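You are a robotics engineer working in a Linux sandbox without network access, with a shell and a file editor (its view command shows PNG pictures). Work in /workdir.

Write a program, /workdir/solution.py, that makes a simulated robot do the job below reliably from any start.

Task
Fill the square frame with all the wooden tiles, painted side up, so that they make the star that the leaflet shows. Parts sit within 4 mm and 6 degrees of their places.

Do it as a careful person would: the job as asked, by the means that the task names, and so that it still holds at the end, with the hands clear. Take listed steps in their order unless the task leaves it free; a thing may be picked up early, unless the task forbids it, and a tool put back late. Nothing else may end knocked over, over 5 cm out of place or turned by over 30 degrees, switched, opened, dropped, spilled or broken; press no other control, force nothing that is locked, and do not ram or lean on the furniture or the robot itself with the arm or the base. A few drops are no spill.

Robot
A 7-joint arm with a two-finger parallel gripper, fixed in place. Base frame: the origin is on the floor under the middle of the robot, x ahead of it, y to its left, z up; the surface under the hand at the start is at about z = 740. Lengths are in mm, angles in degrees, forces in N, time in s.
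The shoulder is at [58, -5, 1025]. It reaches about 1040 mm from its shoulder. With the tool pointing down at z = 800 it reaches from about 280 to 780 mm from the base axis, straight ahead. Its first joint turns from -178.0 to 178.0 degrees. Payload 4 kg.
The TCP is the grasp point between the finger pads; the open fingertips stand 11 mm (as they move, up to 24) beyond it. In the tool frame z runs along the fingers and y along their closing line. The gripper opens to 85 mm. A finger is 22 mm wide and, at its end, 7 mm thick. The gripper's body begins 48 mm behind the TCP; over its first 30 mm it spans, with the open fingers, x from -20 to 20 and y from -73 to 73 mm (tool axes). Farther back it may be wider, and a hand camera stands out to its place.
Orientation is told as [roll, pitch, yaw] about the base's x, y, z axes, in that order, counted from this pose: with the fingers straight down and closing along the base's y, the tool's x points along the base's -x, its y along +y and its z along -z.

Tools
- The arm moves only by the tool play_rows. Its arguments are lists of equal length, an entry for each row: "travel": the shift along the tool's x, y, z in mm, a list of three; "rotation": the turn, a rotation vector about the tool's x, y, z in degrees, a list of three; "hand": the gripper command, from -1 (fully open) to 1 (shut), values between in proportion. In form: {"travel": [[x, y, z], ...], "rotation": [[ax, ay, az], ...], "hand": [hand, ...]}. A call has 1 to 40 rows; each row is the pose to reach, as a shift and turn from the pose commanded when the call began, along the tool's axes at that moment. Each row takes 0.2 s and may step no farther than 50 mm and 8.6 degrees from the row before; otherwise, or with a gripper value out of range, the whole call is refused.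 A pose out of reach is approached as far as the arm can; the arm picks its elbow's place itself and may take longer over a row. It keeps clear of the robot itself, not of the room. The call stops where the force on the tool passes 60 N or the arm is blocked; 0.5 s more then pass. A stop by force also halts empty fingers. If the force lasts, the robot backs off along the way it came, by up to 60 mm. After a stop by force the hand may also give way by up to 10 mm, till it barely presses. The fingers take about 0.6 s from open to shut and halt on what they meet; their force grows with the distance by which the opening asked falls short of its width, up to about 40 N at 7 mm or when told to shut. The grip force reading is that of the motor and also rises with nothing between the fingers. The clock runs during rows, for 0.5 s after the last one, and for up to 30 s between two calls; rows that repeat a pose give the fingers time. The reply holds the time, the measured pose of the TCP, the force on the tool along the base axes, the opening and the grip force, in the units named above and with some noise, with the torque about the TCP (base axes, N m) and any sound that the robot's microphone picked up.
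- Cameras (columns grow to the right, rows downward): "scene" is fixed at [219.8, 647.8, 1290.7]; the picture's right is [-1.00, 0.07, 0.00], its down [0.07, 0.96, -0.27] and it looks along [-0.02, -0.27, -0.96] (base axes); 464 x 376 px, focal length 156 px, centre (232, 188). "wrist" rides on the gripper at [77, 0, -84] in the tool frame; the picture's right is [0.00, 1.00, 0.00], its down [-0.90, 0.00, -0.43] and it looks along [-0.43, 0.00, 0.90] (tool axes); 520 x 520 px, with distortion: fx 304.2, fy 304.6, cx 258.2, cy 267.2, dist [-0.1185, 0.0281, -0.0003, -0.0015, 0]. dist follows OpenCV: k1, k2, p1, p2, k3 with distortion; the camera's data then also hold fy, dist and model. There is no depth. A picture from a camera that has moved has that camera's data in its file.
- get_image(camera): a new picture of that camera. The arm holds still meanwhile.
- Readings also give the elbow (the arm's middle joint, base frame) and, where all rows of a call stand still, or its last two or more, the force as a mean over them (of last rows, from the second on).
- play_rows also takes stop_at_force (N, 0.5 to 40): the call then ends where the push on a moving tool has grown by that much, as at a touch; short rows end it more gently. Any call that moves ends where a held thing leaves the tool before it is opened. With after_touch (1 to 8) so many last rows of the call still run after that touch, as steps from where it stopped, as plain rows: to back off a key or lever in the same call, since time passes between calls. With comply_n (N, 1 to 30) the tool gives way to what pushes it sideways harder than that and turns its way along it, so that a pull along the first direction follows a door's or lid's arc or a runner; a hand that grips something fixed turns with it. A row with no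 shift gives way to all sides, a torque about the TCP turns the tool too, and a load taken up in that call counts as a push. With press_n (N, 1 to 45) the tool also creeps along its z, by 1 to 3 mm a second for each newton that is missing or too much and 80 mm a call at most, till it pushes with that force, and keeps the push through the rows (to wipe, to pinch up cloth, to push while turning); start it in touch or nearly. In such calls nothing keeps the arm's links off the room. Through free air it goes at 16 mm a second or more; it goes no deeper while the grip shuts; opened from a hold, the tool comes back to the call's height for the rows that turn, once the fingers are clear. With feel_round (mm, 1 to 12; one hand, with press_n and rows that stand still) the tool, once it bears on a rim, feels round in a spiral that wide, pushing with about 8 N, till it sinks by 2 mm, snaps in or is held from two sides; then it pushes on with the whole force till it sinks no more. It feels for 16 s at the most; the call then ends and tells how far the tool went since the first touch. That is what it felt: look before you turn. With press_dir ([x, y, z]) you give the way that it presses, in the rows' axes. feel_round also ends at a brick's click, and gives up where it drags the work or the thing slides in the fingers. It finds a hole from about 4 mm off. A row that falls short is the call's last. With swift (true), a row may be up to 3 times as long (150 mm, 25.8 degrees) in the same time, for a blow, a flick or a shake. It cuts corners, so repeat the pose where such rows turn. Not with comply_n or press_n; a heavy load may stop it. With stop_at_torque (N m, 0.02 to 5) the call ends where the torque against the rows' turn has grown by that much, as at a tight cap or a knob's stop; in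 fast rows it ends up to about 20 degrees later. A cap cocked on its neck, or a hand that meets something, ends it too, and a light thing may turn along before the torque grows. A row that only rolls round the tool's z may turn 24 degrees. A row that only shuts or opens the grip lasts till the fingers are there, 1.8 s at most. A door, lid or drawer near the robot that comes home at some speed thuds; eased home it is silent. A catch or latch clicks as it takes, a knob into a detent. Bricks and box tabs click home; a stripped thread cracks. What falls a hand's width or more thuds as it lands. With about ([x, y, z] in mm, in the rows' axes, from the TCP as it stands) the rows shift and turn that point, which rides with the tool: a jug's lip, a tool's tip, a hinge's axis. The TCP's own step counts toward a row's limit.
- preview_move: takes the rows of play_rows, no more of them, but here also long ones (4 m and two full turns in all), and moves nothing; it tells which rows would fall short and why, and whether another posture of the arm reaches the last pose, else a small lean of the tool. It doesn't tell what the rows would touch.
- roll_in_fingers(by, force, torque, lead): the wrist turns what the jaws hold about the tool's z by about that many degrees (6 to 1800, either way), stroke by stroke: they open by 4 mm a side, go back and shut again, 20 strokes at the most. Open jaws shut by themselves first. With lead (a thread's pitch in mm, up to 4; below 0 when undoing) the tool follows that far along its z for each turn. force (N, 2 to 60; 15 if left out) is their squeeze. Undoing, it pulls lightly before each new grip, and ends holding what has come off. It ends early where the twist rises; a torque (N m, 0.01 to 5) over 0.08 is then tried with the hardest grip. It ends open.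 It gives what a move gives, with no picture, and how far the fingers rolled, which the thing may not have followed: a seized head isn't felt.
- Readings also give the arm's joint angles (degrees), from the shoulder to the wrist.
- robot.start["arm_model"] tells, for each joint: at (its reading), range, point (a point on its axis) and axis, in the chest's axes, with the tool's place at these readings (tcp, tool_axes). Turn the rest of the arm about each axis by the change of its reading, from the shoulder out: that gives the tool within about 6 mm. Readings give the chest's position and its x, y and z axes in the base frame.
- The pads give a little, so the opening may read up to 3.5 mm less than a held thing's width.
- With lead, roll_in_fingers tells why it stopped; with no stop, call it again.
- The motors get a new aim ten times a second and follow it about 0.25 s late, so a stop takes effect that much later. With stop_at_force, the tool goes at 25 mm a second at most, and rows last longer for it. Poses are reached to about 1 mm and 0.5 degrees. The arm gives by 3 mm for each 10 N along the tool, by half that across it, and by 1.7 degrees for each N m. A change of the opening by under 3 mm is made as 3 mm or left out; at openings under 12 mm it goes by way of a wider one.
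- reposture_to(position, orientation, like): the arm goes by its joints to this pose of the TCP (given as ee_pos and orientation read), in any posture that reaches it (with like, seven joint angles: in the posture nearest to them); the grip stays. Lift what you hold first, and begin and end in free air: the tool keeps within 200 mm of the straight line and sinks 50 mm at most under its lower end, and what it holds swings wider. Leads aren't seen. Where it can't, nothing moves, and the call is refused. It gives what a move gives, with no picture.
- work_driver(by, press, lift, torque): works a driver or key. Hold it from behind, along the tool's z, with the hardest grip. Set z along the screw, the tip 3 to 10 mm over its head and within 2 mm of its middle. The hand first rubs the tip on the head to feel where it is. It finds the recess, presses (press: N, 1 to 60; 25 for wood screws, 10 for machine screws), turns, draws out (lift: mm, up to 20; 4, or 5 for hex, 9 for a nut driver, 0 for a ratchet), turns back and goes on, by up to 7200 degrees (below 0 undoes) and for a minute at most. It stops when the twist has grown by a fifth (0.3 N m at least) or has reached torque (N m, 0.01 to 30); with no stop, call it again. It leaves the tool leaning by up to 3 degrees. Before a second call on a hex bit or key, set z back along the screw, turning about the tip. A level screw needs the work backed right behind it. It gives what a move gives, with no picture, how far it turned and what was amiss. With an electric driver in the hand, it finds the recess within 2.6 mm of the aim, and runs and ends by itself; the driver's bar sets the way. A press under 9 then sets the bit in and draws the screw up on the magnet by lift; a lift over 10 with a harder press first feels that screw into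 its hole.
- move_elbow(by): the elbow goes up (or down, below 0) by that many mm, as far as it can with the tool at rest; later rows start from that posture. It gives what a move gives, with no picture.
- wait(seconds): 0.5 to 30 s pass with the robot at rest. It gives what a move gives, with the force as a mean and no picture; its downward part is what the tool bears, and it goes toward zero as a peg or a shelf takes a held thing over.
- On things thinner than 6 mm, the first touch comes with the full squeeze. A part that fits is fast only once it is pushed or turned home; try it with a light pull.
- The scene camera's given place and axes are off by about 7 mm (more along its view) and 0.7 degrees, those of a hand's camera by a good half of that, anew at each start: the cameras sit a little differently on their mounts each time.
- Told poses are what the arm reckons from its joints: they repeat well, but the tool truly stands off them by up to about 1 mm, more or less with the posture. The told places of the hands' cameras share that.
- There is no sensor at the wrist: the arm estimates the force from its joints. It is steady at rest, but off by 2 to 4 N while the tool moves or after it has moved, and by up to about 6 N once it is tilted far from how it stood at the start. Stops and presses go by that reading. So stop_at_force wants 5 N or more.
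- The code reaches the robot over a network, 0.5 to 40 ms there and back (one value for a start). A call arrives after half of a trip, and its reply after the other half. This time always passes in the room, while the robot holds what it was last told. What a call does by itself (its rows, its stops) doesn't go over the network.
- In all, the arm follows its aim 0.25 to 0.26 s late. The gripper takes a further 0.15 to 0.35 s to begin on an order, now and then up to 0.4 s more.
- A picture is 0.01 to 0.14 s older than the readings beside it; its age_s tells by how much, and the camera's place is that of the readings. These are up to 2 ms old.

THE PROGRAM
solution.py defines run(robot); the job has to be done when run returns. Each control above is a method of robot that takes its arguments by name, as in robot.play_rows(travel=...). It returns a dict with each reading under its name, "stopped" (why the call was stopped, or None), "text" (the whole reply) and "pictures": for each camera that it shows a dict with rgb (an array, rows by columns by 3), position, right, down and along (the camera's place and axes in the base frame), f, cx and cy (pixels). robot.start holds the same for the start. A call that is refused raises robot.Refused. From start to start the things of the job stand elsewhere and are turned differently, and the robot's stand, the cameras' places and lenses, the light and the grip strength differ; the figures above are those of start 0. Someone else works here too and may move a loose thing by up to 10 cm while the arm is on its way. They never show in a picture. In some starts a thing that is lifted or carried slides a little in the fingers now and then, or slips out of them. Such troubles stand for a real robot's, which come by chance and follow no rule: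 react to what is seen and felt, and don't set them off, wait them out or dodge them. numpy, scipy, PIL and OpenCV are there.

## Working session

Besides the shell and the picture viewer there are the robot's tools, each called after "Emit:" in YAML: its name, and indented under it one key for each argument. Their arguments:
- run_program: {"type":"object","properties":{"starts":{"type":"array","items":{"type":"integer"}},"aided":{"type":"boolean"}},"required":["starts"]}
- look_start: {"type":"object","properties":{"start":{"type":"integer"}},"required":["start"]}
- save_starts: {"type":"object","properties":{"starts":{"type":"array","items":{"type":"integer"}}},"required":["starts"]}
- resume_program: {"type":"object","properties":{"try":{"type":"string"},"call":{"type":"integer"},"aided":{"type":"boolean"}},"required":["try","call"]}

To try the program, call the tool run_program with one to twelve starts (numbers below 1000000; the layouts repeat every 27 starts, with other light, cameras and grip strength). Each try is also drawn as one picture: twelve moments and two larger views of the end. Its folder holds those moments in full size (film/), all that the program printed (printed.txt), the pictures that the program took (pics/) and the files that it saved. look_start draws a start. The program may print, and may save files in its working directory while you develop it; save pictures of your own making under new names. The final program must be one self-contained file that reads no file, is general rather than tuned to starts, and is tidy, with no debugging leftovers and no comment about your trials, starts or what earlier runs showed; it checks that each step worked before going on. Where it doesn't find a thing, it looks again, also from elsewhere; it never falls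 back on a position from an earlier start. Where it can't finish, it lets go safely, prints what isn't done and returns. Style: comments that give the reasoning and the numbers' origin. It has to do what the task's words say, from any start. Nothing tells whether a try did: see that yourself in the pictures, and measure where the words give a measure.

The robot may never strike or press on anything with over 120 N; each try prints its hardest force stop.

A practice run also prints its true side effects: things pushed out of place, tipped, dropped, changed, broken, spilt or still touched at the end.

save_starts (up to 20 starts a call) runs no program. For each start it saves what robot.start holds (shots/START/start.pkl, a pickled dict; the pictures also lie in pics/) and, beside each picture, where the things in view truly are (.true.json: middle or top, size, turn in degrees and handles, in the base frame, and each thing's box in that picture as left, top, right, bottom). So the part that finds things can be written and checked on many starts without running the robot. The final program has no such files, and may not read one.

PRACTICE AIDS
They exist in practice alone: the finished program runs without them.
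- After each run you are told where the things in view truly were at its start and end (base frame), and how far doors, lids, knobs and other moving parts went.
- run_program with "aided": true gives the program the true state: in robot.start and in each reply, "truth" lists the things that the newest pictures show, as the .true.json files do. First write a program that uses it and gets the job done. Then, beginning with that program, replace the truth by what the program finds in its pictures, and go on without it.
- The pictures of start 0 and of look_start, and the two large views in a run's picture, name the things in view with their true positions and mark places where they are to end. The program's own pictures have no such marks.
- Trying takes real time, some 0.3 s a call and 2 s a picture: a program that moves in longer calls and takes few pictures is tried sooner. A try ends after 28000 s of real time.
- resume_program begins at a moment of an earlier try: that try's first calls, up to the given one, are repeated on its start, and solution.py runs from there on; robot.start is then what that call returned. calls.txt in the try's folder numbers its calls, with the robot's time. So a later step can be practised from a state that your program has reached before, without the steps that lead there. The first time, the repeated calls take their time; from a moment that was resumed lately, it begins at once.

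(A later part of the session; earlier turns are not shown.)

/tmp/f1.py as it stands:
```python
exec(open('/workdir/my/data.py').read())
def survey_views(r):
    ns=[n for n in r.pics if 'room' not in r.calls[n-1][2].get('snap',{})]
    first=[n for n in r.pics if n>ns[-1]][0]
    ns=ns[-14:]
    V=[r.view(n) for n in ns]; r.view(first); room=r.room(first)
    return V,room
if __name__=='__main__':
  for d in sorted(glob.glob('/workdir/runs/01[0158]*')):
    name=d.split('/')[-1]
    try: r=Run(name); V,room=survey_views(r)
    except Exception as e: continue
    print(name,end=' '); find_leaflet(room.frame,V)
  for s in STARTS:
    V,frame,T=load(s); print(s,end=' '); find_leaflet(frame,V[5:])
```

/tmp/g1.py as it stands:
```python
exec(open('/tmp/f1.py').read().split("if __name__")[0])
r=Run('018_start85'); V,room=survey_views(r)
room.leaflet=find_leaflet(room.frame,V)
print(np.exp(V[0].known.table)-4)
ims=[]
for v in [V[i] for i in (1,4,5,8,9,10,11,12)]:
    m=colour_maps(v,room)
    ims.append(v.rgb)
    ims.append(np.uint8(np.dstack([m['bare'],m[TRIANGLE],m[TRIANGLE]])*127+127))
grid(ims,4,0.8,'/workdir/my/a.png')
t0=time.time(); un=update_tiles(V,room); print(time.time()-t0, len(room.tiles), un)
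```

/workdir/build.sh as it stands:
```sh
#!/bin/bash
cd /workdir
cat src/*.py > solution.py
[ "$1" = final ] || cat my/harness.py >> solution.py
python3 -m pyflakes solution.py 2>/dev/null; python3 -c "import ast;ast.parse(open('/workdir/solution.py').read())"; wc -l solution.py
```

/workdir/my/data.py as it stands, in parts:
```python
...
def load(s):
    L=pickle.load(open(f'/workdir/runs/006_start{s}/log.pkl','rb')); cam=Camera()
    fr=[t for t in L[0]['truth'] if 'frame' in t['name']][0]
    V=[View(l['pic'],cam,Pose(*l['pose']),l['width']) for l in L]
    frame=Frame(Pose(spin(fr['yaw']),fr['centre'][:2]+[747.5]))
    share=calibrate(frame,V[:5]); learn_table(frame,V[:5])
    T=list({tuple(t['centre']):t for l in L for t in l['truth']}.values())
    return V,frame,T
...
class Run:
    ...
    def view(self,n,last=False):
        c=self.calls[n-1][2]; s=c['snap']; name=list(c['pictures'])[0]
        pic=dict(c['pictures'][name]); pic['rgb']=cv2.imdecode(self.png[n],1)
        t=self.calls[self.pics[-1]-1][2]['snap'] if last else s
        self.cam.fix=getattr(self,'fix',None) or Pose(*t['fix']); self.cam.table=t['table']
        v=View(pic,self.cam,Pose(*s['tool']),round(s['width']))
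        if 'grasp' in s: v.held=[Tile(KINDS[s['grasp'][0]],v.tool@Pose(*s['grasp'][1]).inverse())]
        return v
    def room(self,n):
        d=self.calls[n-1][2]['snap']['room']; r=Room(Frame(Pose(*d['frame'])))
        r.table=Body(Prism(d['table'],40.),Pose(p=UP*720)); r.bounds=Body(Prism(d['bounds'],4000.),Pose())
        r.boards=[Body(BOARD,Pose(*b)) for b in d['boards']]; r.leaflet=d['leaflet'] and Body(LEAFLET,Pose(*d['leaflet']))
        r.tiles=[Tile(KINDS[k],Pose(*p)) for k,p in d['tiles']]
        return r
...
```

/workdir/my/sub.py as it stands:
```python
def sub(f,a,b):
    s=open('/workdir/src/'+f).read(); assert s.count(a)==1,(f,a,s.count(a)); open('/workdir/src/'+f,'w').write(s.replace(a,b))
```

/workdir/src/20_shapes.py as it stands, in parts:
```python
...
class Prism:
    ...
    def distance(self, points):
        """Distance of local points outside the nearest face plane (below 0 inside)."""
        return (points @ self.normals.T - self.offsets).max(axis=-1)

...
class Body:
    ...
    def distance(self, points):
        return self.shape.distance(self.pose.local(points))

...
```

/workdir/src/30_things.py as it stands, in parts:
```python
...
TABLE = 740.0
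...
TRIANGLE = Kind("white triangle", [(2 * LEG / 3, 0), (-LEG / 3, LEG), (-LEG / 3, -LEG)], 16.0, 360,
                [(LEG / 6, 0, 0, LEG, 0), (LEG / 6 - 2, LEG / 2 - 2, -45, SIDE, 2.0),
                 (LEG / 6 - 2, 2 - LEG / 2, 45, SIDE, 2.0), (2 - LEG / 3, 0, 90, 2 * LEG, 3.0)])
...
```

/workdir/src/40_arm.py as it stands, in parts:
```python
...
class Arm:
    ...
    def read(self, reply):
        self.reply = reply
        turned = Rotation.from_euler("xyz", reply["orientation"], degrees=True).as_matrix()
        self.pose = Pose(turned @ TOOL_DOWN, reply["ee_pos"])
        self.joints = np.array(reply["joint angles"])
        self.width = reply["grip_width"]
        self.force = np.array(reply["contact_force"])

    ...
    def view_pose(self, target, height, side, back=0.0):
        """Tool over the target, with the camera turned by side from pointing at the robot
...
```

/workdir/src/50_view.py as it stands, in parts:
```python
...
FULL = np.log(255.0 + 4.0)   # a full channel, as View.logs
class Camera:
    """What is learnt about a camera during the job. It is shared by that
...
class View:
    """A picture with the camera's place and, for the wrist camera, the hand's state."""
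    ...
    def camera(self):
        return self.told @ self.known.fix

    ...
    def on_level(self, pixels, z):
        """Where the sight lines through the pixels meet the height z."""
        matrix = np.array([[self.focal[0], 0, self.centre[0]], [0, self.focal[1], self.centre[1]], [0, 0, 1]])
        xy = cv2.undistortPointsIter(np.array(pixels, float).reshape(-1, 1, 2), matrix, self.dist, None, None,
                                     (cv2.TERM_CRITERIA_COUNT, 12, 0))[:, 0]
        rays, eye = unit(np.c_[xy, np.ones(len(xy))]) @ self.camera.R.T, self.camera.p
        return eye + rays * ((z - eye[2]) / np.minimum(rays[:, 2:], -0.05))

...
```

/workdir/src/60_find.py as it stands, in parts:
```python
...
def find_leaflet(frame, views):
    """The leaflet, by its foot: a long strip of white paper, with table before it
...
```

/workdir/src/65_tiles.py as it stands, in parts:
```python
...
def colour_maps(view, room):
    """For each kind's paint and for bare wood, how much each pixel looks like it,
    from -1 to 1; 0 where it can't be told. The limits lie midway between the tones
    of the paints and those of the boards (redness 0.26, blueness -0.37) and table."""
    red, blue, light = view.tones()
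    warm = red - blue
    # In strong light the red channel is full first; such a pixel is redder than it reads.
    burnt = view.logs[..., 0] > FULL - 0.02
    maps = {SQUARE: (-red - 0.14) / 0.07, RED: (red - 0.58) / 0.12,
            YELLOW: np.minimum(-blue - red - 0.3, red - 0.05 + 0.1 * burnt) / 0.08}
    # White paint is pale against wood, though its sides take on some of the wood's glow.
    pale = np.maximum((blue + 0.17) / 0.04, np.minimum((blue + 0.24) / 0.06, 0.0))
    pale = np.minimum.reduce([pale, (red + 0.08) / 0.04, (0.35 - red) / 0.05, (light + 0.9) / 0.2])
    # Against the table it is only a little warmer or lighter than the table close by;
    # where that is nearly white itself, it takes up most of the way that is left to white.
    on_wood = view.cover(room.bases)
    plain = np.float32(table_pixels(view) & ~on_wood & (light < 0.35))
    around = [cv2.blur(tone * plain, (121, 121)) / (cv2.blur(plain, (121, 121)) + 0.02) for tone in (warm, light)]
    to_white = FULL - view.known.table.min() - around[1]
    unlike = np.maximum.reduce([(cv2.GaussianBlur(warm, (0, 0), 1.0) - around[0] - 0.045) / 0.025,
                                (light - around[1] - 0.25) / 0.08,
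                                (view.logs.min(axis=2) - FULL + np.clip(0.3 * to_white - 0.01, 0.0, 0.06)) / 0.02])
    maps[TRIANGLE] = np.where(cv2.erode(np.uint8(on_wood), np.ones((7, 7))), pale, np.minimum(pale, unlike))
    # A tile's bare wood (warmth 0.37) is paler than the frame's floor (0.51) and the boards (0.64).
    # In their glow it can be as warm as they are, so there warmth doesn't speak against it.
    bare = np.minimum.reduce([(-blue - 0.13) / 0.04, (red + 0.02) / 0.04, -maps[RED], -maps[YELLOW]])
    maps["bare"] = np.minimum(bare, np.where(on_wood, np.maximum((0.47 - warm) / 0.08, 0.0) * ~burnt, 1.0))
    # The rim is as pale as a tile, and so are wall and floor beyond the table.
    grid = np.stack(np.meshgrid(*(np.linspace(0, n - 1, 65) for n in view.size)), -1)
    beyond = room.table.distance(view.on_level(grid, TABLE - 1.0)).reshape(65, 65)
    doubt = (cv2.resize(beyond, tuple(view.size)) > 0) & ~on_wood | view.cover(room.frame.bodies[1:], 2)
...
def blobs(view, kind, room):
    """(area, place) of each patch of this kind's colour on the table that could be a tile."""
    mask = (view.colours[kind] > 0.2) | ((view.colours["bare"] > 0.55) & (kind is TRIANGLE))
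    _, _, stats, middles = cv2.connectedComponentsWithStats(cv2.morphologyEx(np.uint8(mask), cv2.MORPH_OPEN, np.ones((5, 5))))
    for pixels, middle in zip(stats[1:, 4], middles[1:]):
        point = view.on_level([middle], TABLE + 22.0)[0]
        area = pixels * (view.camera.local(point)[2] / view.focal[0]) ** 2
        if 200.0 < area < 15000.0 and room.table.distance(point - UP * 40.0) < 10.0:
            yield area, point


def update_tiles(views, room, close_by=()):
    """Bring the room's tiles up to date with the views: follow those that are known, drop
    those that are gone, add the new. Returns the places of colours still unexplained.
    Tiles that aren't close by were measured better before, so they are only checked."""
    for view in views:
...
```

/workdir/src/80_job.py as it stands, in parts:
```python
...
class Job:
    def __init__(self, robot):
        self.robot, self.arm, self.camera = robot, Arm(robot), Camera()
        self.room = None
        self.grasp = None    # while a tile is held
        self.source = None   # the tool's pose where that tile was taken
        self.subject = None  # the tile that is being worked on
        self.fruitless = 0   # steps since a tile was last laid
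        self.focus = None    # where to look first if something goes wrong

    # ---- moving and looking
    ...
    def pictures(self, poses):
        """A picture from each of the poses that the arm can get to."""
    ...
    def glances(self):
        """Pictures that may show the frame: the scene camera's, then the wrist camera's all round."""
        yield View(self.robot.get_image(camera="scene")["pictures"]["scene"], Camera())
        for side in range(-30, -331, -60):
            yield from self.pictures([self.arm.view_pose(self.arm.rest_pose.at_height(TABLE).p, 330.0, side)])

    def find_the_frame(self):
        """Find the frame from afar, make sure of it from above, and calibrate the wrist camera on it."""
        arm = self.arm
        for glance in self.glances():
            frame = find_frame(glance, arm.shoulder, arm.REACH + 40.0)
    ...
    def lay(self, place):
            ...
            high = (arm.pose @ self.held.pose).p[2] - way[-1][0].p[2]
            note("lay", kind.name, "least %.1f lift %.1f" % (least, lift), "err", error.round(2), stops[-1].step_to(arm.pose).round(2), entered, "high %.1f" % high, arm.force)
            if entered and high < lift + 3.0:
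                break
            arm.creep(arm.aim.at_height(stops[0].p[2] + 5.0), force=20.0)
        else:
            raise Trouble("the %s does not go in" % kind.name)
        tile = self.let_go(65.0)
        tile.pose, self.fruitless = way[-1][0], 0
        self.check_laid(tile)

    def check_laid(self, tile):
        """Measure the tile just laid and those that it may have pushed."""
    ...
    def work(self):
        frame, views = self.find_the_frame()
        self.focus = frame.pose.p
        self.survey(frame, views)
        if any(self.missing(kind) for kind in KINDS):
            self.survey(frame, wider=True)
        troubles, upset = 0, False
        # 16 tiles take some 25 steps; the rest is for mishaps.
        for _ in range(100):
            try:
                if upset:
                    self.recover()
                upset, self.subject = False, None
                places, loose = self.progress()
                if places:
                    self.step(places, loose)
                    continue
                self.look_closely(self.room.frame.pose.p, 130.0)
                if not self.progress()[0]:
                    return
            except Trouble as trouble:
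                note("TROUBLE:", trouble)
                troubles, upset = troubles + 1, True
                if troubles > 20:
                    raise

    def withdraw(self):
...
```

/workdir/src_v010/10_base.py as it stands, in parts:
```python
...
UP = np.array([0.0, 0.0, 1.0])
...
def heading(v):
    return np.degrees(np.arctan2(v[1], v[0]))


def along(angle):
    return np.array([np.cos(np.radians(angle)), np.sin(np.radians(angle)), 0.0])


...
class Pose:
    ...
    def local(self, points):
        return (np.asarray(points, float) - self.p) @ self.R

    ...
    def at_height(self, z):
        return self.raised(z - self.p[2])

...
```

View /workdir/my/a.png

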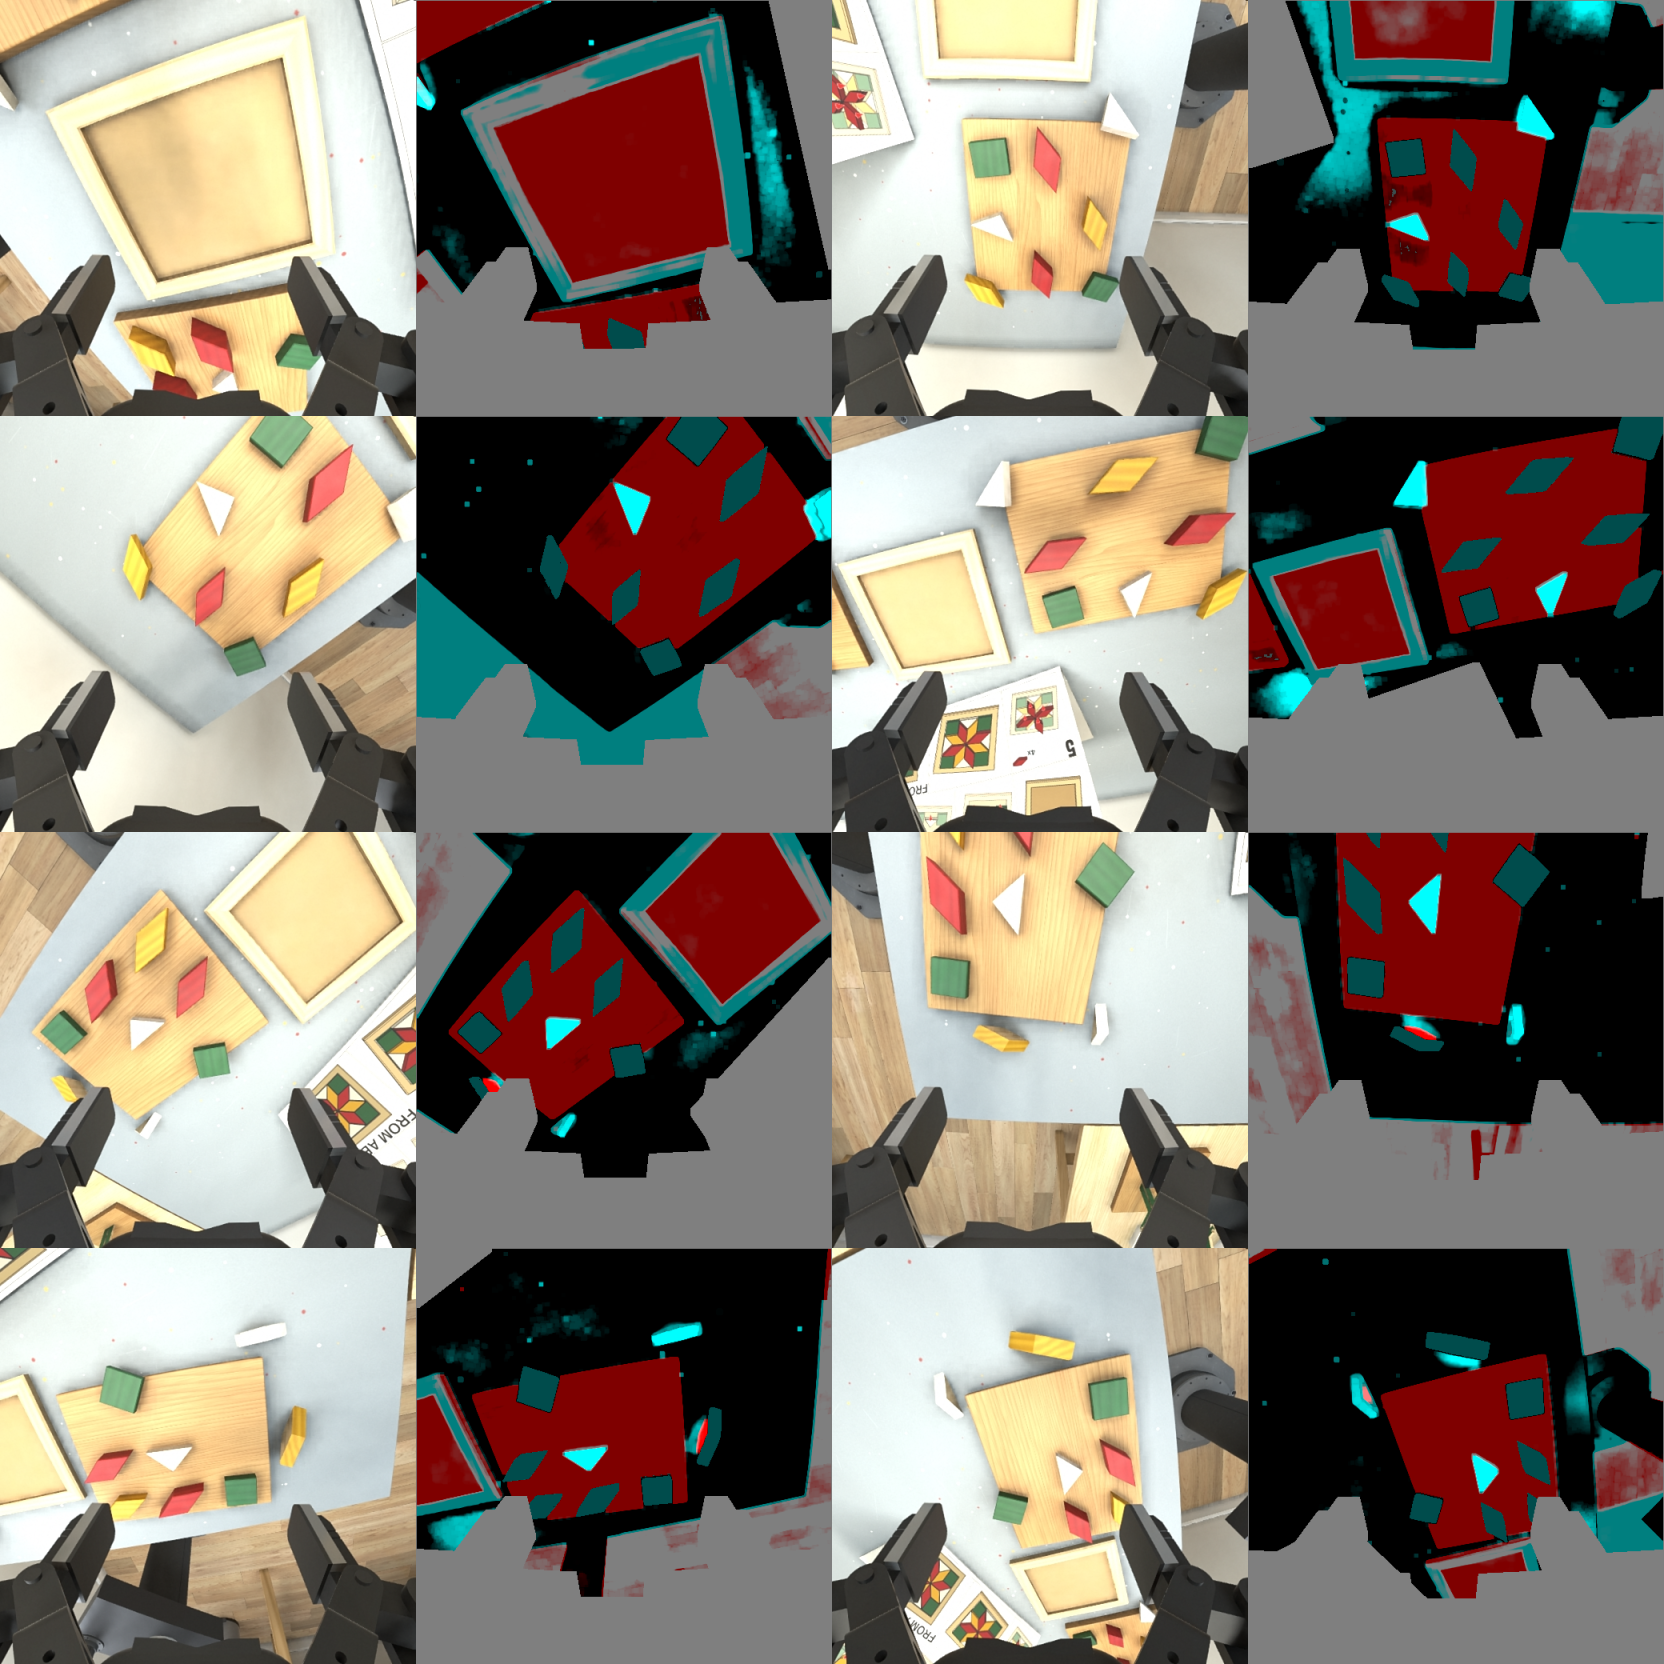

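```bash
cd /workdir && cat > /tmp/p2.py <<'EOF'
exec(open('my/sub.py').read())
sub('65_tiles.py','np.minimum(-blue - red - 0.3, red - 0.05 + 0.1 * burnt) / 0.08}','np.minimum(-blue - red - 0.3 - 0.1 * burnt, red - 0.05 + 0.1 * burnt) / 0.08}')
sub('65_tiles.py','''    # Against the table it is only a little warmer or lighter than the table close by;
    # where that is nearly white itself, it takes up most of the way that is left to white.
''','''    # Against the table it is only a little warmer or lighter than the table close by,
    # or, where that is nearly white itself, full in all channels.
''')
sub('65_tiles.py','''    to_white = FULL - view.known.table.min() - around[1]
''','')
sub('65_tiles.py','''                                (light - around[1] - 0.25) / 0.08,
                                (view.logs.min(axis=2) - FULL + np.clip(0.3 * to_white - 0.01, 0.0, 0.06)) / 0.02])
''','''                                (light - around[1] - 0.25) / 0.08, (view.logs.min(axis=2) - FULL + 0.022) / 0.015])
''')
EOF
python3 /tmp/p2.py; sed -i 's/^t0=time.time(); un=/room.tiles=[]; t0=time.time(); un=/; s/len(room.tiles), un)/len(room.tiles), [(k.name,p.round()) for k,p in un])/' /tmp/g1.py
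python3 /tmp/g1.py
```

```text
leaflet? 2.06 [568. 570. 740.] 57.2
[218.73 226.74 224.13]
tile? red diamond [514. 187. 762.] 5 share 0.96 area 1723 [517.9 190.1 769.5] 0
tile? red diamond [245. 563. 762.] 5 share 0.74 area 1555 [244.8 566.9 769.5] 0
tile? red diamond [507. 302. 762.] 5 share 0.75 area 1432 [512.  306.7 769.5] 0
tile? red diamond [113. 704. 762.] 5 share 0.86 area 1641 [115.2 697.5 769.5] 0
tile? yellow diamond [153. 800. 762.] 5 share 0.90 area 1748 [153.6 793.4 766.5] 0
tile? yellow diamond [127. 578. 762.] 5 share 0.84 area 1619 [128.4 580.6 766.5] 0
tile? yellow diamond [454. 253. 762.] 4 share 0.76 area 1562 [458.4 259.4 766.5] 0
tile? yellow diamond [684. 103. 762.] 3 share 0.98 area 1482 [685.6 103.5 756.7] 92
tile? green square [ 21. 647. 762.] 4 share 0.97 area 1876 [ 23.1 648.1 764. ] 0
tile? green square [624. 335. 762.] 5 share 0.99 area 1861 [622.  334.3 764. ] 0
tile? green square [576. 120. 762.] 4 share 0.98 area 1739 [577.8 120.3 764. ] 0
tile? green square [298. 620. 762.] 5 share 0.75 area 1554 [297.8 619.5 764. ] 0
tile? white triangle [653. 407. 762.] 5 share 0.00 area -291 [627.7 432.4 752.3] 3
tile? white triangle [389. 639. 762.] 5 share 0.00 area -307 [389.1 619.1 748. ] 0
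tile? white triangle [569. 474. 762.] 5 share 0.04 area 363 [604.2 433.9 768.9] 101
tile? white triangle [609. 432. 762.] 5 share 0.09 area 189 [607.7 436.8 754.5] 91
tile? white triangle [315. 378. 762.] 5 share 0.00 area -837 [348.9 410.3 741.6] 152
tile? white triangle [514. 541. 762.] 5 share 0.00 area -723 [491.1 532.2 741.9] 26
tile? white triangle [222. 471. 762.] 4 share 0.83 area 1039 [223.8 471.8 763.5] 28
tile? white triangle [293. 375. 762.] 5 share 0.00 area -1241 [250.  338.7 733.5] 3
tile? white triangle [575. 236. 762.] 5 share 0.97 area 1084 [573.4 237.3 764. ] 0
tile? white triangle [226. 687. 762.] 5 share 0.86 area 1067 [226.3 687.7 764. ] 0
tile? white triangle [768. 213. 762.] 5 share 0.80 area 615 [769.5 217.4 753.3] 90
tile? white triangle [360. 640. 762.] 5 share 0.00 area -237 [396.6 668.9 767.5] 7
tile? white triangle [346. 340. 762.] 5 share 0.00 area -626 [385.1 350.  748. ] 0
tile? white triangle [298. 345. 762.] 4 share 0.00 area -821 [264.5 327.  748. ] 0
tile? white triangle [717. 331. 762.] 5 share 0.00 area -602 [719.9 363.4 748. ] 0
25.95755171775818 16 [('white triangle', array([653., 407., 762.])), ('white triangle', array([389., 639., 762.])), ('white triangle', array([569., 474., 762.])), ('white triangle', array([609., 432., 762.])), ('white triangle', array([315., 378., 762.])), ('white triangle', array([514., 541., 762.])), ('white triangle', array([293., 375., 762.])), ('white triangle', array([360., 640., 762.])), ('white triangle', array([346., 340., 762.])), ('white triangle', array([298., 345., 762.])), ('white triangle', array([717., 331., 762.]))]
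```

View /workdir/my/a.png

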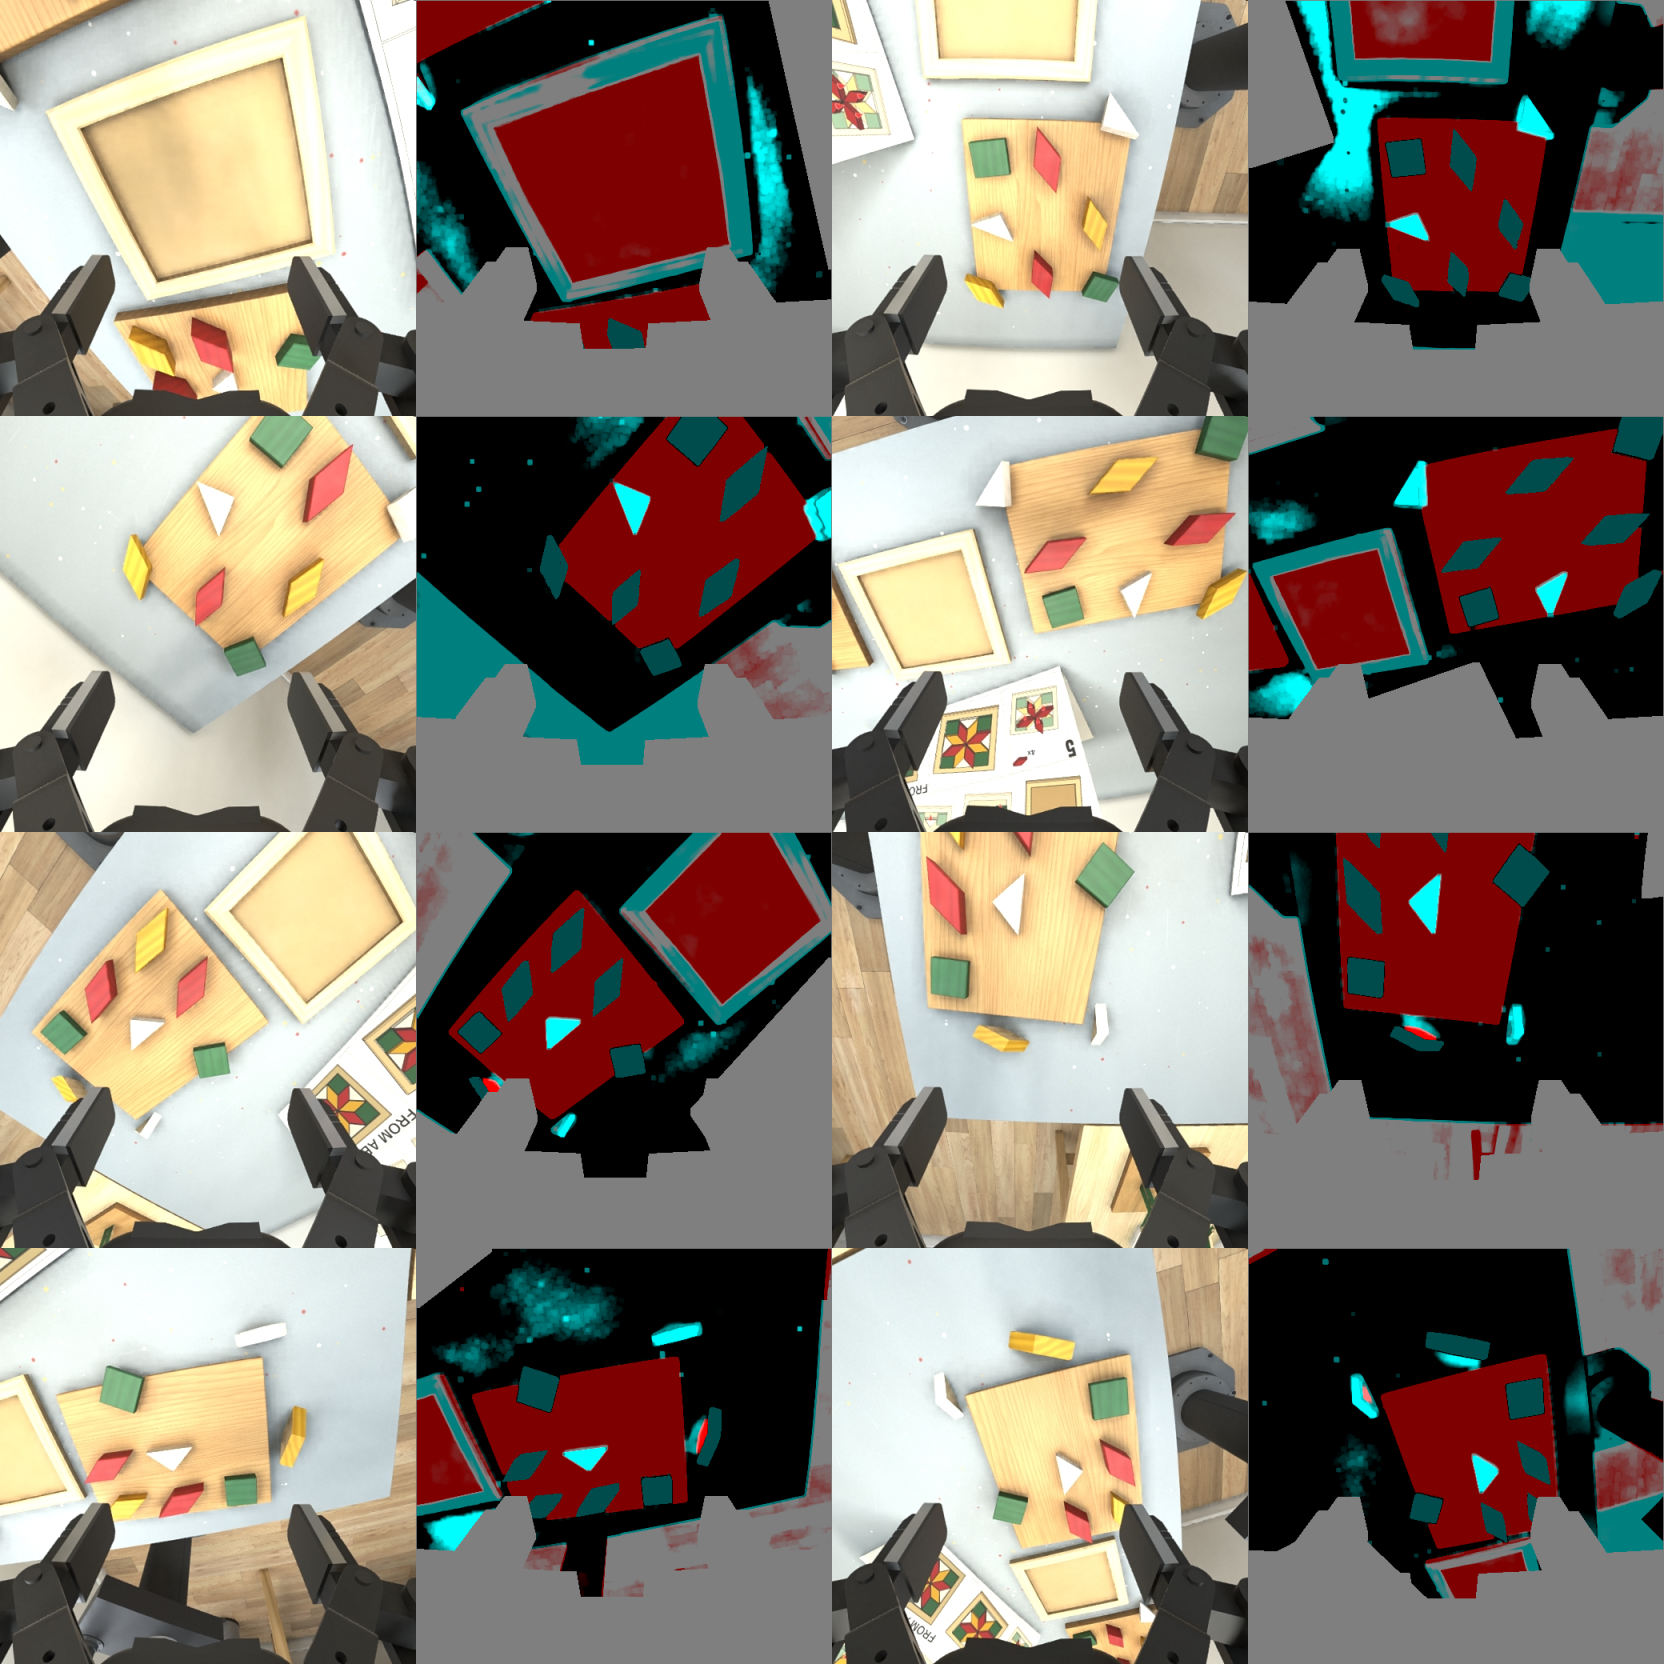

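```bash
cd /workdir && cat > /tmp/g2.py <<'EOF'
exec(open('/tmp/f1.py').read().split("if __name__")[0])
def note(*a): pass
def blobs2(view, kind, room):
    mask = (view.colours[kind] > 0.2) | ((view.colours["bare"] > 0.55) & (kind is TRIANGLE))
    mask=cv2.morphologyEx(np.uint8(mask), cv2.MORPH_OPEN, np.ones((5, 5)))
    _, labels, stats, middles = cv2.connectedComponentsWithStats(mask)
    step=cv2.morphologyEx(view.logs, cv2.MORPH_GRADIENT, np.ones((7,7))).max(axis=2)
    rim=mask>cv2.erode(mask,np.ones((3,3)))
    for k,(pixels, middle) in enumerate(zip(stats[1:, 4], middles[1:]),1):
        point = view.on_level([middle], TABLE + 22.0)[0]
        area = pixels * (view.camera.local(point)[2] / view.focal[0]) ** 2
        if 200.0 < area < 15000.0 and room.table.distance(point - UP * 40.0) < 10.0:
            yield area, point, np.median(step[rim&(labels==k)])
def go(name,V,room):
    t,f=[],[]
    for v in V:
        v.colours=colour_maps(v,room)
        for a,p,s in blobs2(v,TRIANGLE,room):
            d=min(x.distance(p) for x in room.tiles if x.kind is TRIANGLE)
            (t if d<10 else f).append(s)
    print(name,'true',np.sort(t)[:5],len(t),'false',np.sort(f))
r=Run('018_start85'); V,room=survey_views(r); room.leaflet=find_leaflet(room.frame,V); room.tiles=[]; update_tiles(V,room); go('85',V,room)
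for d in sorted(glob.glob('/workdir/runs/01[015]*')):
    name=d.split('/')[-1]
    try: r=Run(name); V,room=survey_views(r)
    except Exception as e: continue
    go(name,V,room)
EOF
python3 /tmp/g2.py
```

```text
85 true [0.08 0.09 0.18 0.25 0.25] 23 false [0.01 0.01 0.01 0.01 0.01 0.02 0.02 0.03 0.03 0.04 0.04 0.45 0.46 0.49 0.49]
010_start1 true [0.33 0.38 0.43 0.46 0.63] 21 false [0.02 0.02 0.34]
010_start16 true [0.41 0.41 0.43 0.46 0.5 ] 24 false []
010_start2 true [0.4  0.4  0.43 0.45 0.54] 22 false [0.03 0.03 0.6  0.6  0.64 0.66]
011_start58 true [0.37 0.38 0.4  0.45 0.45] 23 false [0.03 0.52 0.52 0.52]
011_start64 true [0.29 0.4  0.41 0.43 0.47] 24 false [0.57 0.59 1.04 1.14]
011_start69 true [0.42 0.45 0.47 0.49 0.58] 21 false [0.23 0.46 0.61 0.61 0.61 0.69 0.7  0.7 ]
011_start75 true [0.42 0.42 0.43 0.47 0.5 ] 20 false [0.62 0.65]
011_start76 true [0.41 0.57 0.59 0.59 0.81] 19 false []
011_start77 true [0.35 0.37 0.42 0.47 0.47] 20 false [0.52 0.54]
015_start102 true [0.36 0.41 0.43 0.46 0.53] 20 false [0.63 0.65 0.7 ]
015_start103 true [0.38 0.58 0.59 0.6  0.75] 18 false []
015_start105 true [0.39 0.47 0.49 0.52 0.56] 20 false [0.04 0.12 0.14 0.14 0.63]
015_start91 true [0.28 0.39 0.41 0.43 0.45] 26 false [0.55 0.58 1.   1.05]
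015_start96 true [0.38 0.44 0.45 0.55 0.63] 20 false [0.21 0.51 0.53 0.58 0.58 0.61 0.62 0.62 0.76]
```

```bash
cd /workdir && cat > /tmp/p3.py <<'EOF'
exec(open('my/sub.py').read())
sub('65_tiles.py','''    """(area, place) of each patch of this kind's colour on the table that could be a tile."""
    mask = (view.colours[kind] > 0.2) | ((view.colours["bare"] > 0.55) & (kind is TRIANGLE))
    _, _, stats, middles = cv2.connectedComponentsWithStats(cv2.morphologyEx(np.uint8(mask), cv2.MORPH_OPEN, np.ones((5, 5))))
    for pixels, middle in zip(stats[1:, 4], middles[1:]):
        point = view.on_level([middle], TABLE + 22.0)[0]
        area = pixels * (view.camera.local(point)[2] / view.focal[0]) ** 2
        if 200.0 < area < 15000.0 and room.table.distance(point - UP * 40.0) < 10.0:
            yield area, point
''','''    """(area, place) of each patch of this kind's colour on the table that could be a tile.
    A tile has a sharp outline, whereas glare fades out softly."""
    mask = (view.colours[kind] > 0.2) | ((view.colours["bare"] > 0.55) & (kind is TRIANGLE))
    mask = cv2.morphologyEx(np.uint8(mask), cv2.MORPH_OPEN, np.ones((5, 5)))
    count, labels, stats, middles = cv2.connectedComponentsWithStats(mask)
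    outline = mask > cv2.erode(mask, np.ones((3, 3)))
    steps = cv2.morphologyEx(view.logs, cv2.MORPH_GRADIENT, np.ones((7, 7)))[outline].max(axis=1)
    for k in range(1, count):
        point = view.on_level([middles[k]], TABLE + 22.0)[0]
        area = stats[k, cv2.CC_STAT_AREA] * (view.camera.local(point)[2] / view.focal[0]) ** 2
        if (200.0 < area < 15000.0 and room.table.distance(point - UP * 40.0) < 10.0
                and np.median(steps[labels[outline] == k]) > 0.06):
            yield area, point
''')
EOF
python3 /tmp/p3.py; cat > /tmp/g3.py <<'EOF'
exec(open('/workdir/my/data.py').read())
import os
for d in sorted(glob.glob('shots/*'),key=lambda s:int(s.split('/')[1])):
    s=pickle.load(open(d+'/start.pkl','rb')); p=s['pictures']['scene']
    T=json.load(open(glob.glob(d+'/pics/*scene.true.json')[0])); T=T if isinstance(T,list) else T.get('things',T)
    fr=[t for t in T if 'frame' in t['name']]
    if not fr: continue
    c=np.array(fr[0]['centre']); e=np.array(p['position']); a=np.array(p['along']); hit=e+a*(740-e[2])/a[2]
    print(d.split('/')[1],'frame az %.0f r %.0f | aim az %.0f r %.0f | hand az %.0f r %.0f'%tuple(x for q in (c,hit,np.array(s['ee_pos'])) for x in (heading(q),np.hypot(*q[:2]))),end=' ## ' if int(d.split('/')[1])%2==0 else '\n')
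EOF
python3 /tmp/g3.py
```

```text
0 frame az 58 r 593 | aim az 67 r 534 | hand az 7 r 544 ## 1 frame az 47 r 677 | aim az 44 r 729 | hand az 11 r 462
2 frame az 48 r 629 | aim az 61 r 624 | hand az -4 r 543 ## 3 frame az 44 r 639 | aim az 49 r 603 | hand az 81 r 376
4 frame az 48 r 629 | aim az 30 r 532 | hand az 55 r 460 ## 5 frame az 57 r 600 | aim az 76 r 353 | hand az 98 r 460
6 frame az 43 r 628 | aim az 53 r 622 | hand az 60 r 460 ## 7 frame az 44 r 630 | aim az 49 r 880 | hand az 27 r 543
8 frame az 41 r 572 | aim az 48 r 286 | hand az 16 r 453 ## 9 frame az 56 r 520 | aim az 58 r 679 | hand az 35 r 508
10 frame az 43 r 678 | aim az 45 r 652 | hand az 58 r 460 ## 11 frame az 52 r 683 | aim az 52 r 419 | hand az 66 r 425
12 frame az 43 r 628 | aim az 48 r 528 | hand az 61 r 460 ## 13 frame az 59 r 580 | aim az 77 r 522 | hand az 95 r 460
14 frame az 48 r 529 | aim az 83 r 177 | hand az 17 r 544 ## 15 frame az 53 r 583 | aim az 64 r 413 | hand az 67 r 439
16 frame az 48 r 579 | aim az 63 r 385 | hand az 23 r 476 ## 17 frame az 53 r 583 | aim az 47 r 521 | hand az 12 r 468
18 frame az 55 r 574 | aim az 67 r 467 | hand az 22 r 460 ## 19 frame az 47 r 641 | aim az 53 r 595 | hand az 73 r 460
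20 frame az 56 r 646 | aim az 54 r 557 | hand az 47 r 420 ## 21 frame az 18 r 593 | aim az 20 r 630 | hand az 13 r 459
22 frame az 48 r 641 | aim az 57 r 745 | hand az 38 r 443 ## 23 frame az 47 r 632 | aim az 46 r 498 | hand az 42 r 460
24 frame az 48 r 601 | aim az 63 r 818 | hand az 14 r 474 ## 25 frame az 54 r 547 | aim az 57 r 421 | hand az 71 r 460
26 frame az 57 r 641 | aim az 62 r 513 | hand az 70 r 492 ## 27 frame az 58 r 593 | aim az 59 r 465 | hand az 57 r 460
28 frame az 47 r 677 | aim az 53 r 527 | hand az 49 r 496 ## 29 frame az 48 r 629 | aim az 78 r 504 | hand az 66 r 376
30 frame az 44 r 639 | aim az 55 r 609 | hand az 74 r 450 ## 31 frame az 48 r 629 | aim az 72 r 432 | hand az 87 r 460
85 frame az 48 r 629 | aim az 59 r 1961 | hand az 43 r 458
200 frame az 52 r 683 | aim az 60 r 770 | hand az 19 r 472 ## 201 frame az 43 r 628 | aim az 40 r 556 | hand az 10 r 459
202 frame az 59 r 580 | aim az 68 r 508 | hand az 37 r 436 ## 203 frame az 48 r 529 | aim az 61 r 438 | hand az -2 r 543
204 frame az 53 r 583 | aim az 61 r 730 | hand az 75 r 446 ## 205 frame az 48 r 579 | aim az 47 r 422 | hand az 20 r 460
206 frame az 53 r 583 | aim az 72 r 473 | hand az 43 r 460 ## 207 frame az 55 r 574 | aim az 57 r 591 | hand az 26 r 433
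208 frame az 47 r 641 | aim az 42 r 221 | hand az 65 r 459 ## 209 frame az 56 r 646 | aim az 74 r 379 | hand az 86 r 376
210 frame az 18 r 593 | aim az 37 r 541 | hand az 9 r 460 ## 211 frame az 48 r 641 | aim az 70 r 361 | hand az 79 r 460
212 frame az 47 r 632 | aim az 54 r 565 | hand az 16 r 460 ## 213 frame az 48 r 601 | aim az 53 r 574 | hand az 87 r 460
214 frame az 54 r 547 | aim az 65 r 572 | hand az 39 r 513 ## 215 frame az 57 r 641 | aim az 58 r 1045 | hand az 17 r 427
216 frame az 58 r 593 | aim az 61 r 503 | hand az 28 r 544 ## 217 frame az 47 r 677 | aim az 55 r 668 | hand az 67 r 460
218 frame az 48 r 629 | aim az 52 r 468 | hand az 27 r 544 ## 219 frame az 44 r 639 | aim az 68 r 579 | hand az 32 r 544
220 frame az 48 r 629 | aim az 56 r 563 | hand az 78 r 376 ## 221 frame az 57 r 600 | aim az 91 r 516 | hand az 16 r 482
222 frame az 43 r 628 | aim az 54 r 601 | hand az 61 r 499 ## 223 frame az 44 r 630 | aim az 63 r 567 | hand az 66 r 460
224 frame az 41 r 572 | aim az 73 r 561 | hand az 77 r 459 ## 225 frame az 56 r 520 | aim az 64 r 264 | hand az 66 r 376
226 frame az 43 r 678 | aim az 58 r 577 | hand az 41 r 450 ## 227 frame az 52 r 683 | aim az 63 r 790 | hand az 24 r 523
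228 frame az 43 r 628 | aim az 42 r 392 | hand az 10 r 460 ## 229 frame az 59 r 580 | aim az 68 r 410 | hand az 78 r 460
230 frame az 48 r 529 | aim az 42 r 734 | hand az 2 r 460 ## 231 frame az 53 r 583 | aim az 50 r 664 | hand az 38 r 460
232 frame az 48 r 579 | aim az 56 r 344 | hand az 82 r 454 ## 233 frame az 53 r 583 | aim az 41 r 919 | hand az 56 r 460
234 frame az 55 r 574 | aim az 60 r 622 | hand az 48 r 460 ## 235 frame az 47 r 641 | aim az 65 r 539 | hand az 22 r 460
236 frame az 56 r 646 | aim az 70 r 445 | hand az 44 r 471 ## 237 frame az 18 r 593 | aim az 22 r 709 | hand az -13 r 544
238 frame az 48 r 641 | aim az 62 r 518 | hand az 79 r 460 ## 
```

```bash
cd /workdir && cat > /tmp/p4.py <<'EOF'
exec(open('my/sub.py').read())
sub('80_job.py','''        """Pictures that may show the frame: the scene camera's, then the wrist camera's all round."""
        yield View(self.robot.get_image(camera="scene")["pictures"]["scene"], Camera())
        for side in range(-30, -331, -60):
            yield from self.pictures([self.arm.view_pose(self.arm.rest_pose.at_height(TABLE).p, 330.0, side)])
''','''        """Pictures that may show the frame: the scene camera's, then the wrist
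        camera's from over the part of the table that the scene camera is aimed at."""
        arm, scene = self.arm, View(self.robot.get_image(camera="scene")["pictures"]["scene"], Camera())
        yield scene
        azimuth = arm.azimuth(scene.on_level([scene.centre], TABLE)[0])
        for side, aside in itertools.product((-180.0, -30.0), (0.0, -22.0, 22.0)):
            point = np.r_[(arm.shoulder + along(azimuth + aside) * 540.0)[:2], TABLE]
            yield from self.pictures([arm.view_pose(point, 330.0, side)])
''')
sub('80_job.py','''        self.fruitless = 0   # steps since a tile was last laid
''','''        self.fruitless = 0   # steps since a tile was last laid
        self.troubles = 0    # the same for steps that went wrong
''')
sub('80_job.py','''        tile.pose, self.fruitless = way[-1][0], 0
        self.check_laid(tile)
''','''        tile.pose, self.fruitless, self.troubles = way[-1][0], 0, 0
        self.check_laid(tile)
''')
sub('80_job.py','''        troubles, upset = 0, False
''','''        upset = False
''')
sub('80_job.py','''                troubles, upset = troubles + 1, True
                if troubles > 20:
                    raise
''','''                self.troubles, upset = self.troubles + 1, True
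                if self.troubles > 10:
                    raise
''')
EOF
python3 /tmp/p4.py; ./build.sh
```

```text
1950 solution.py
```

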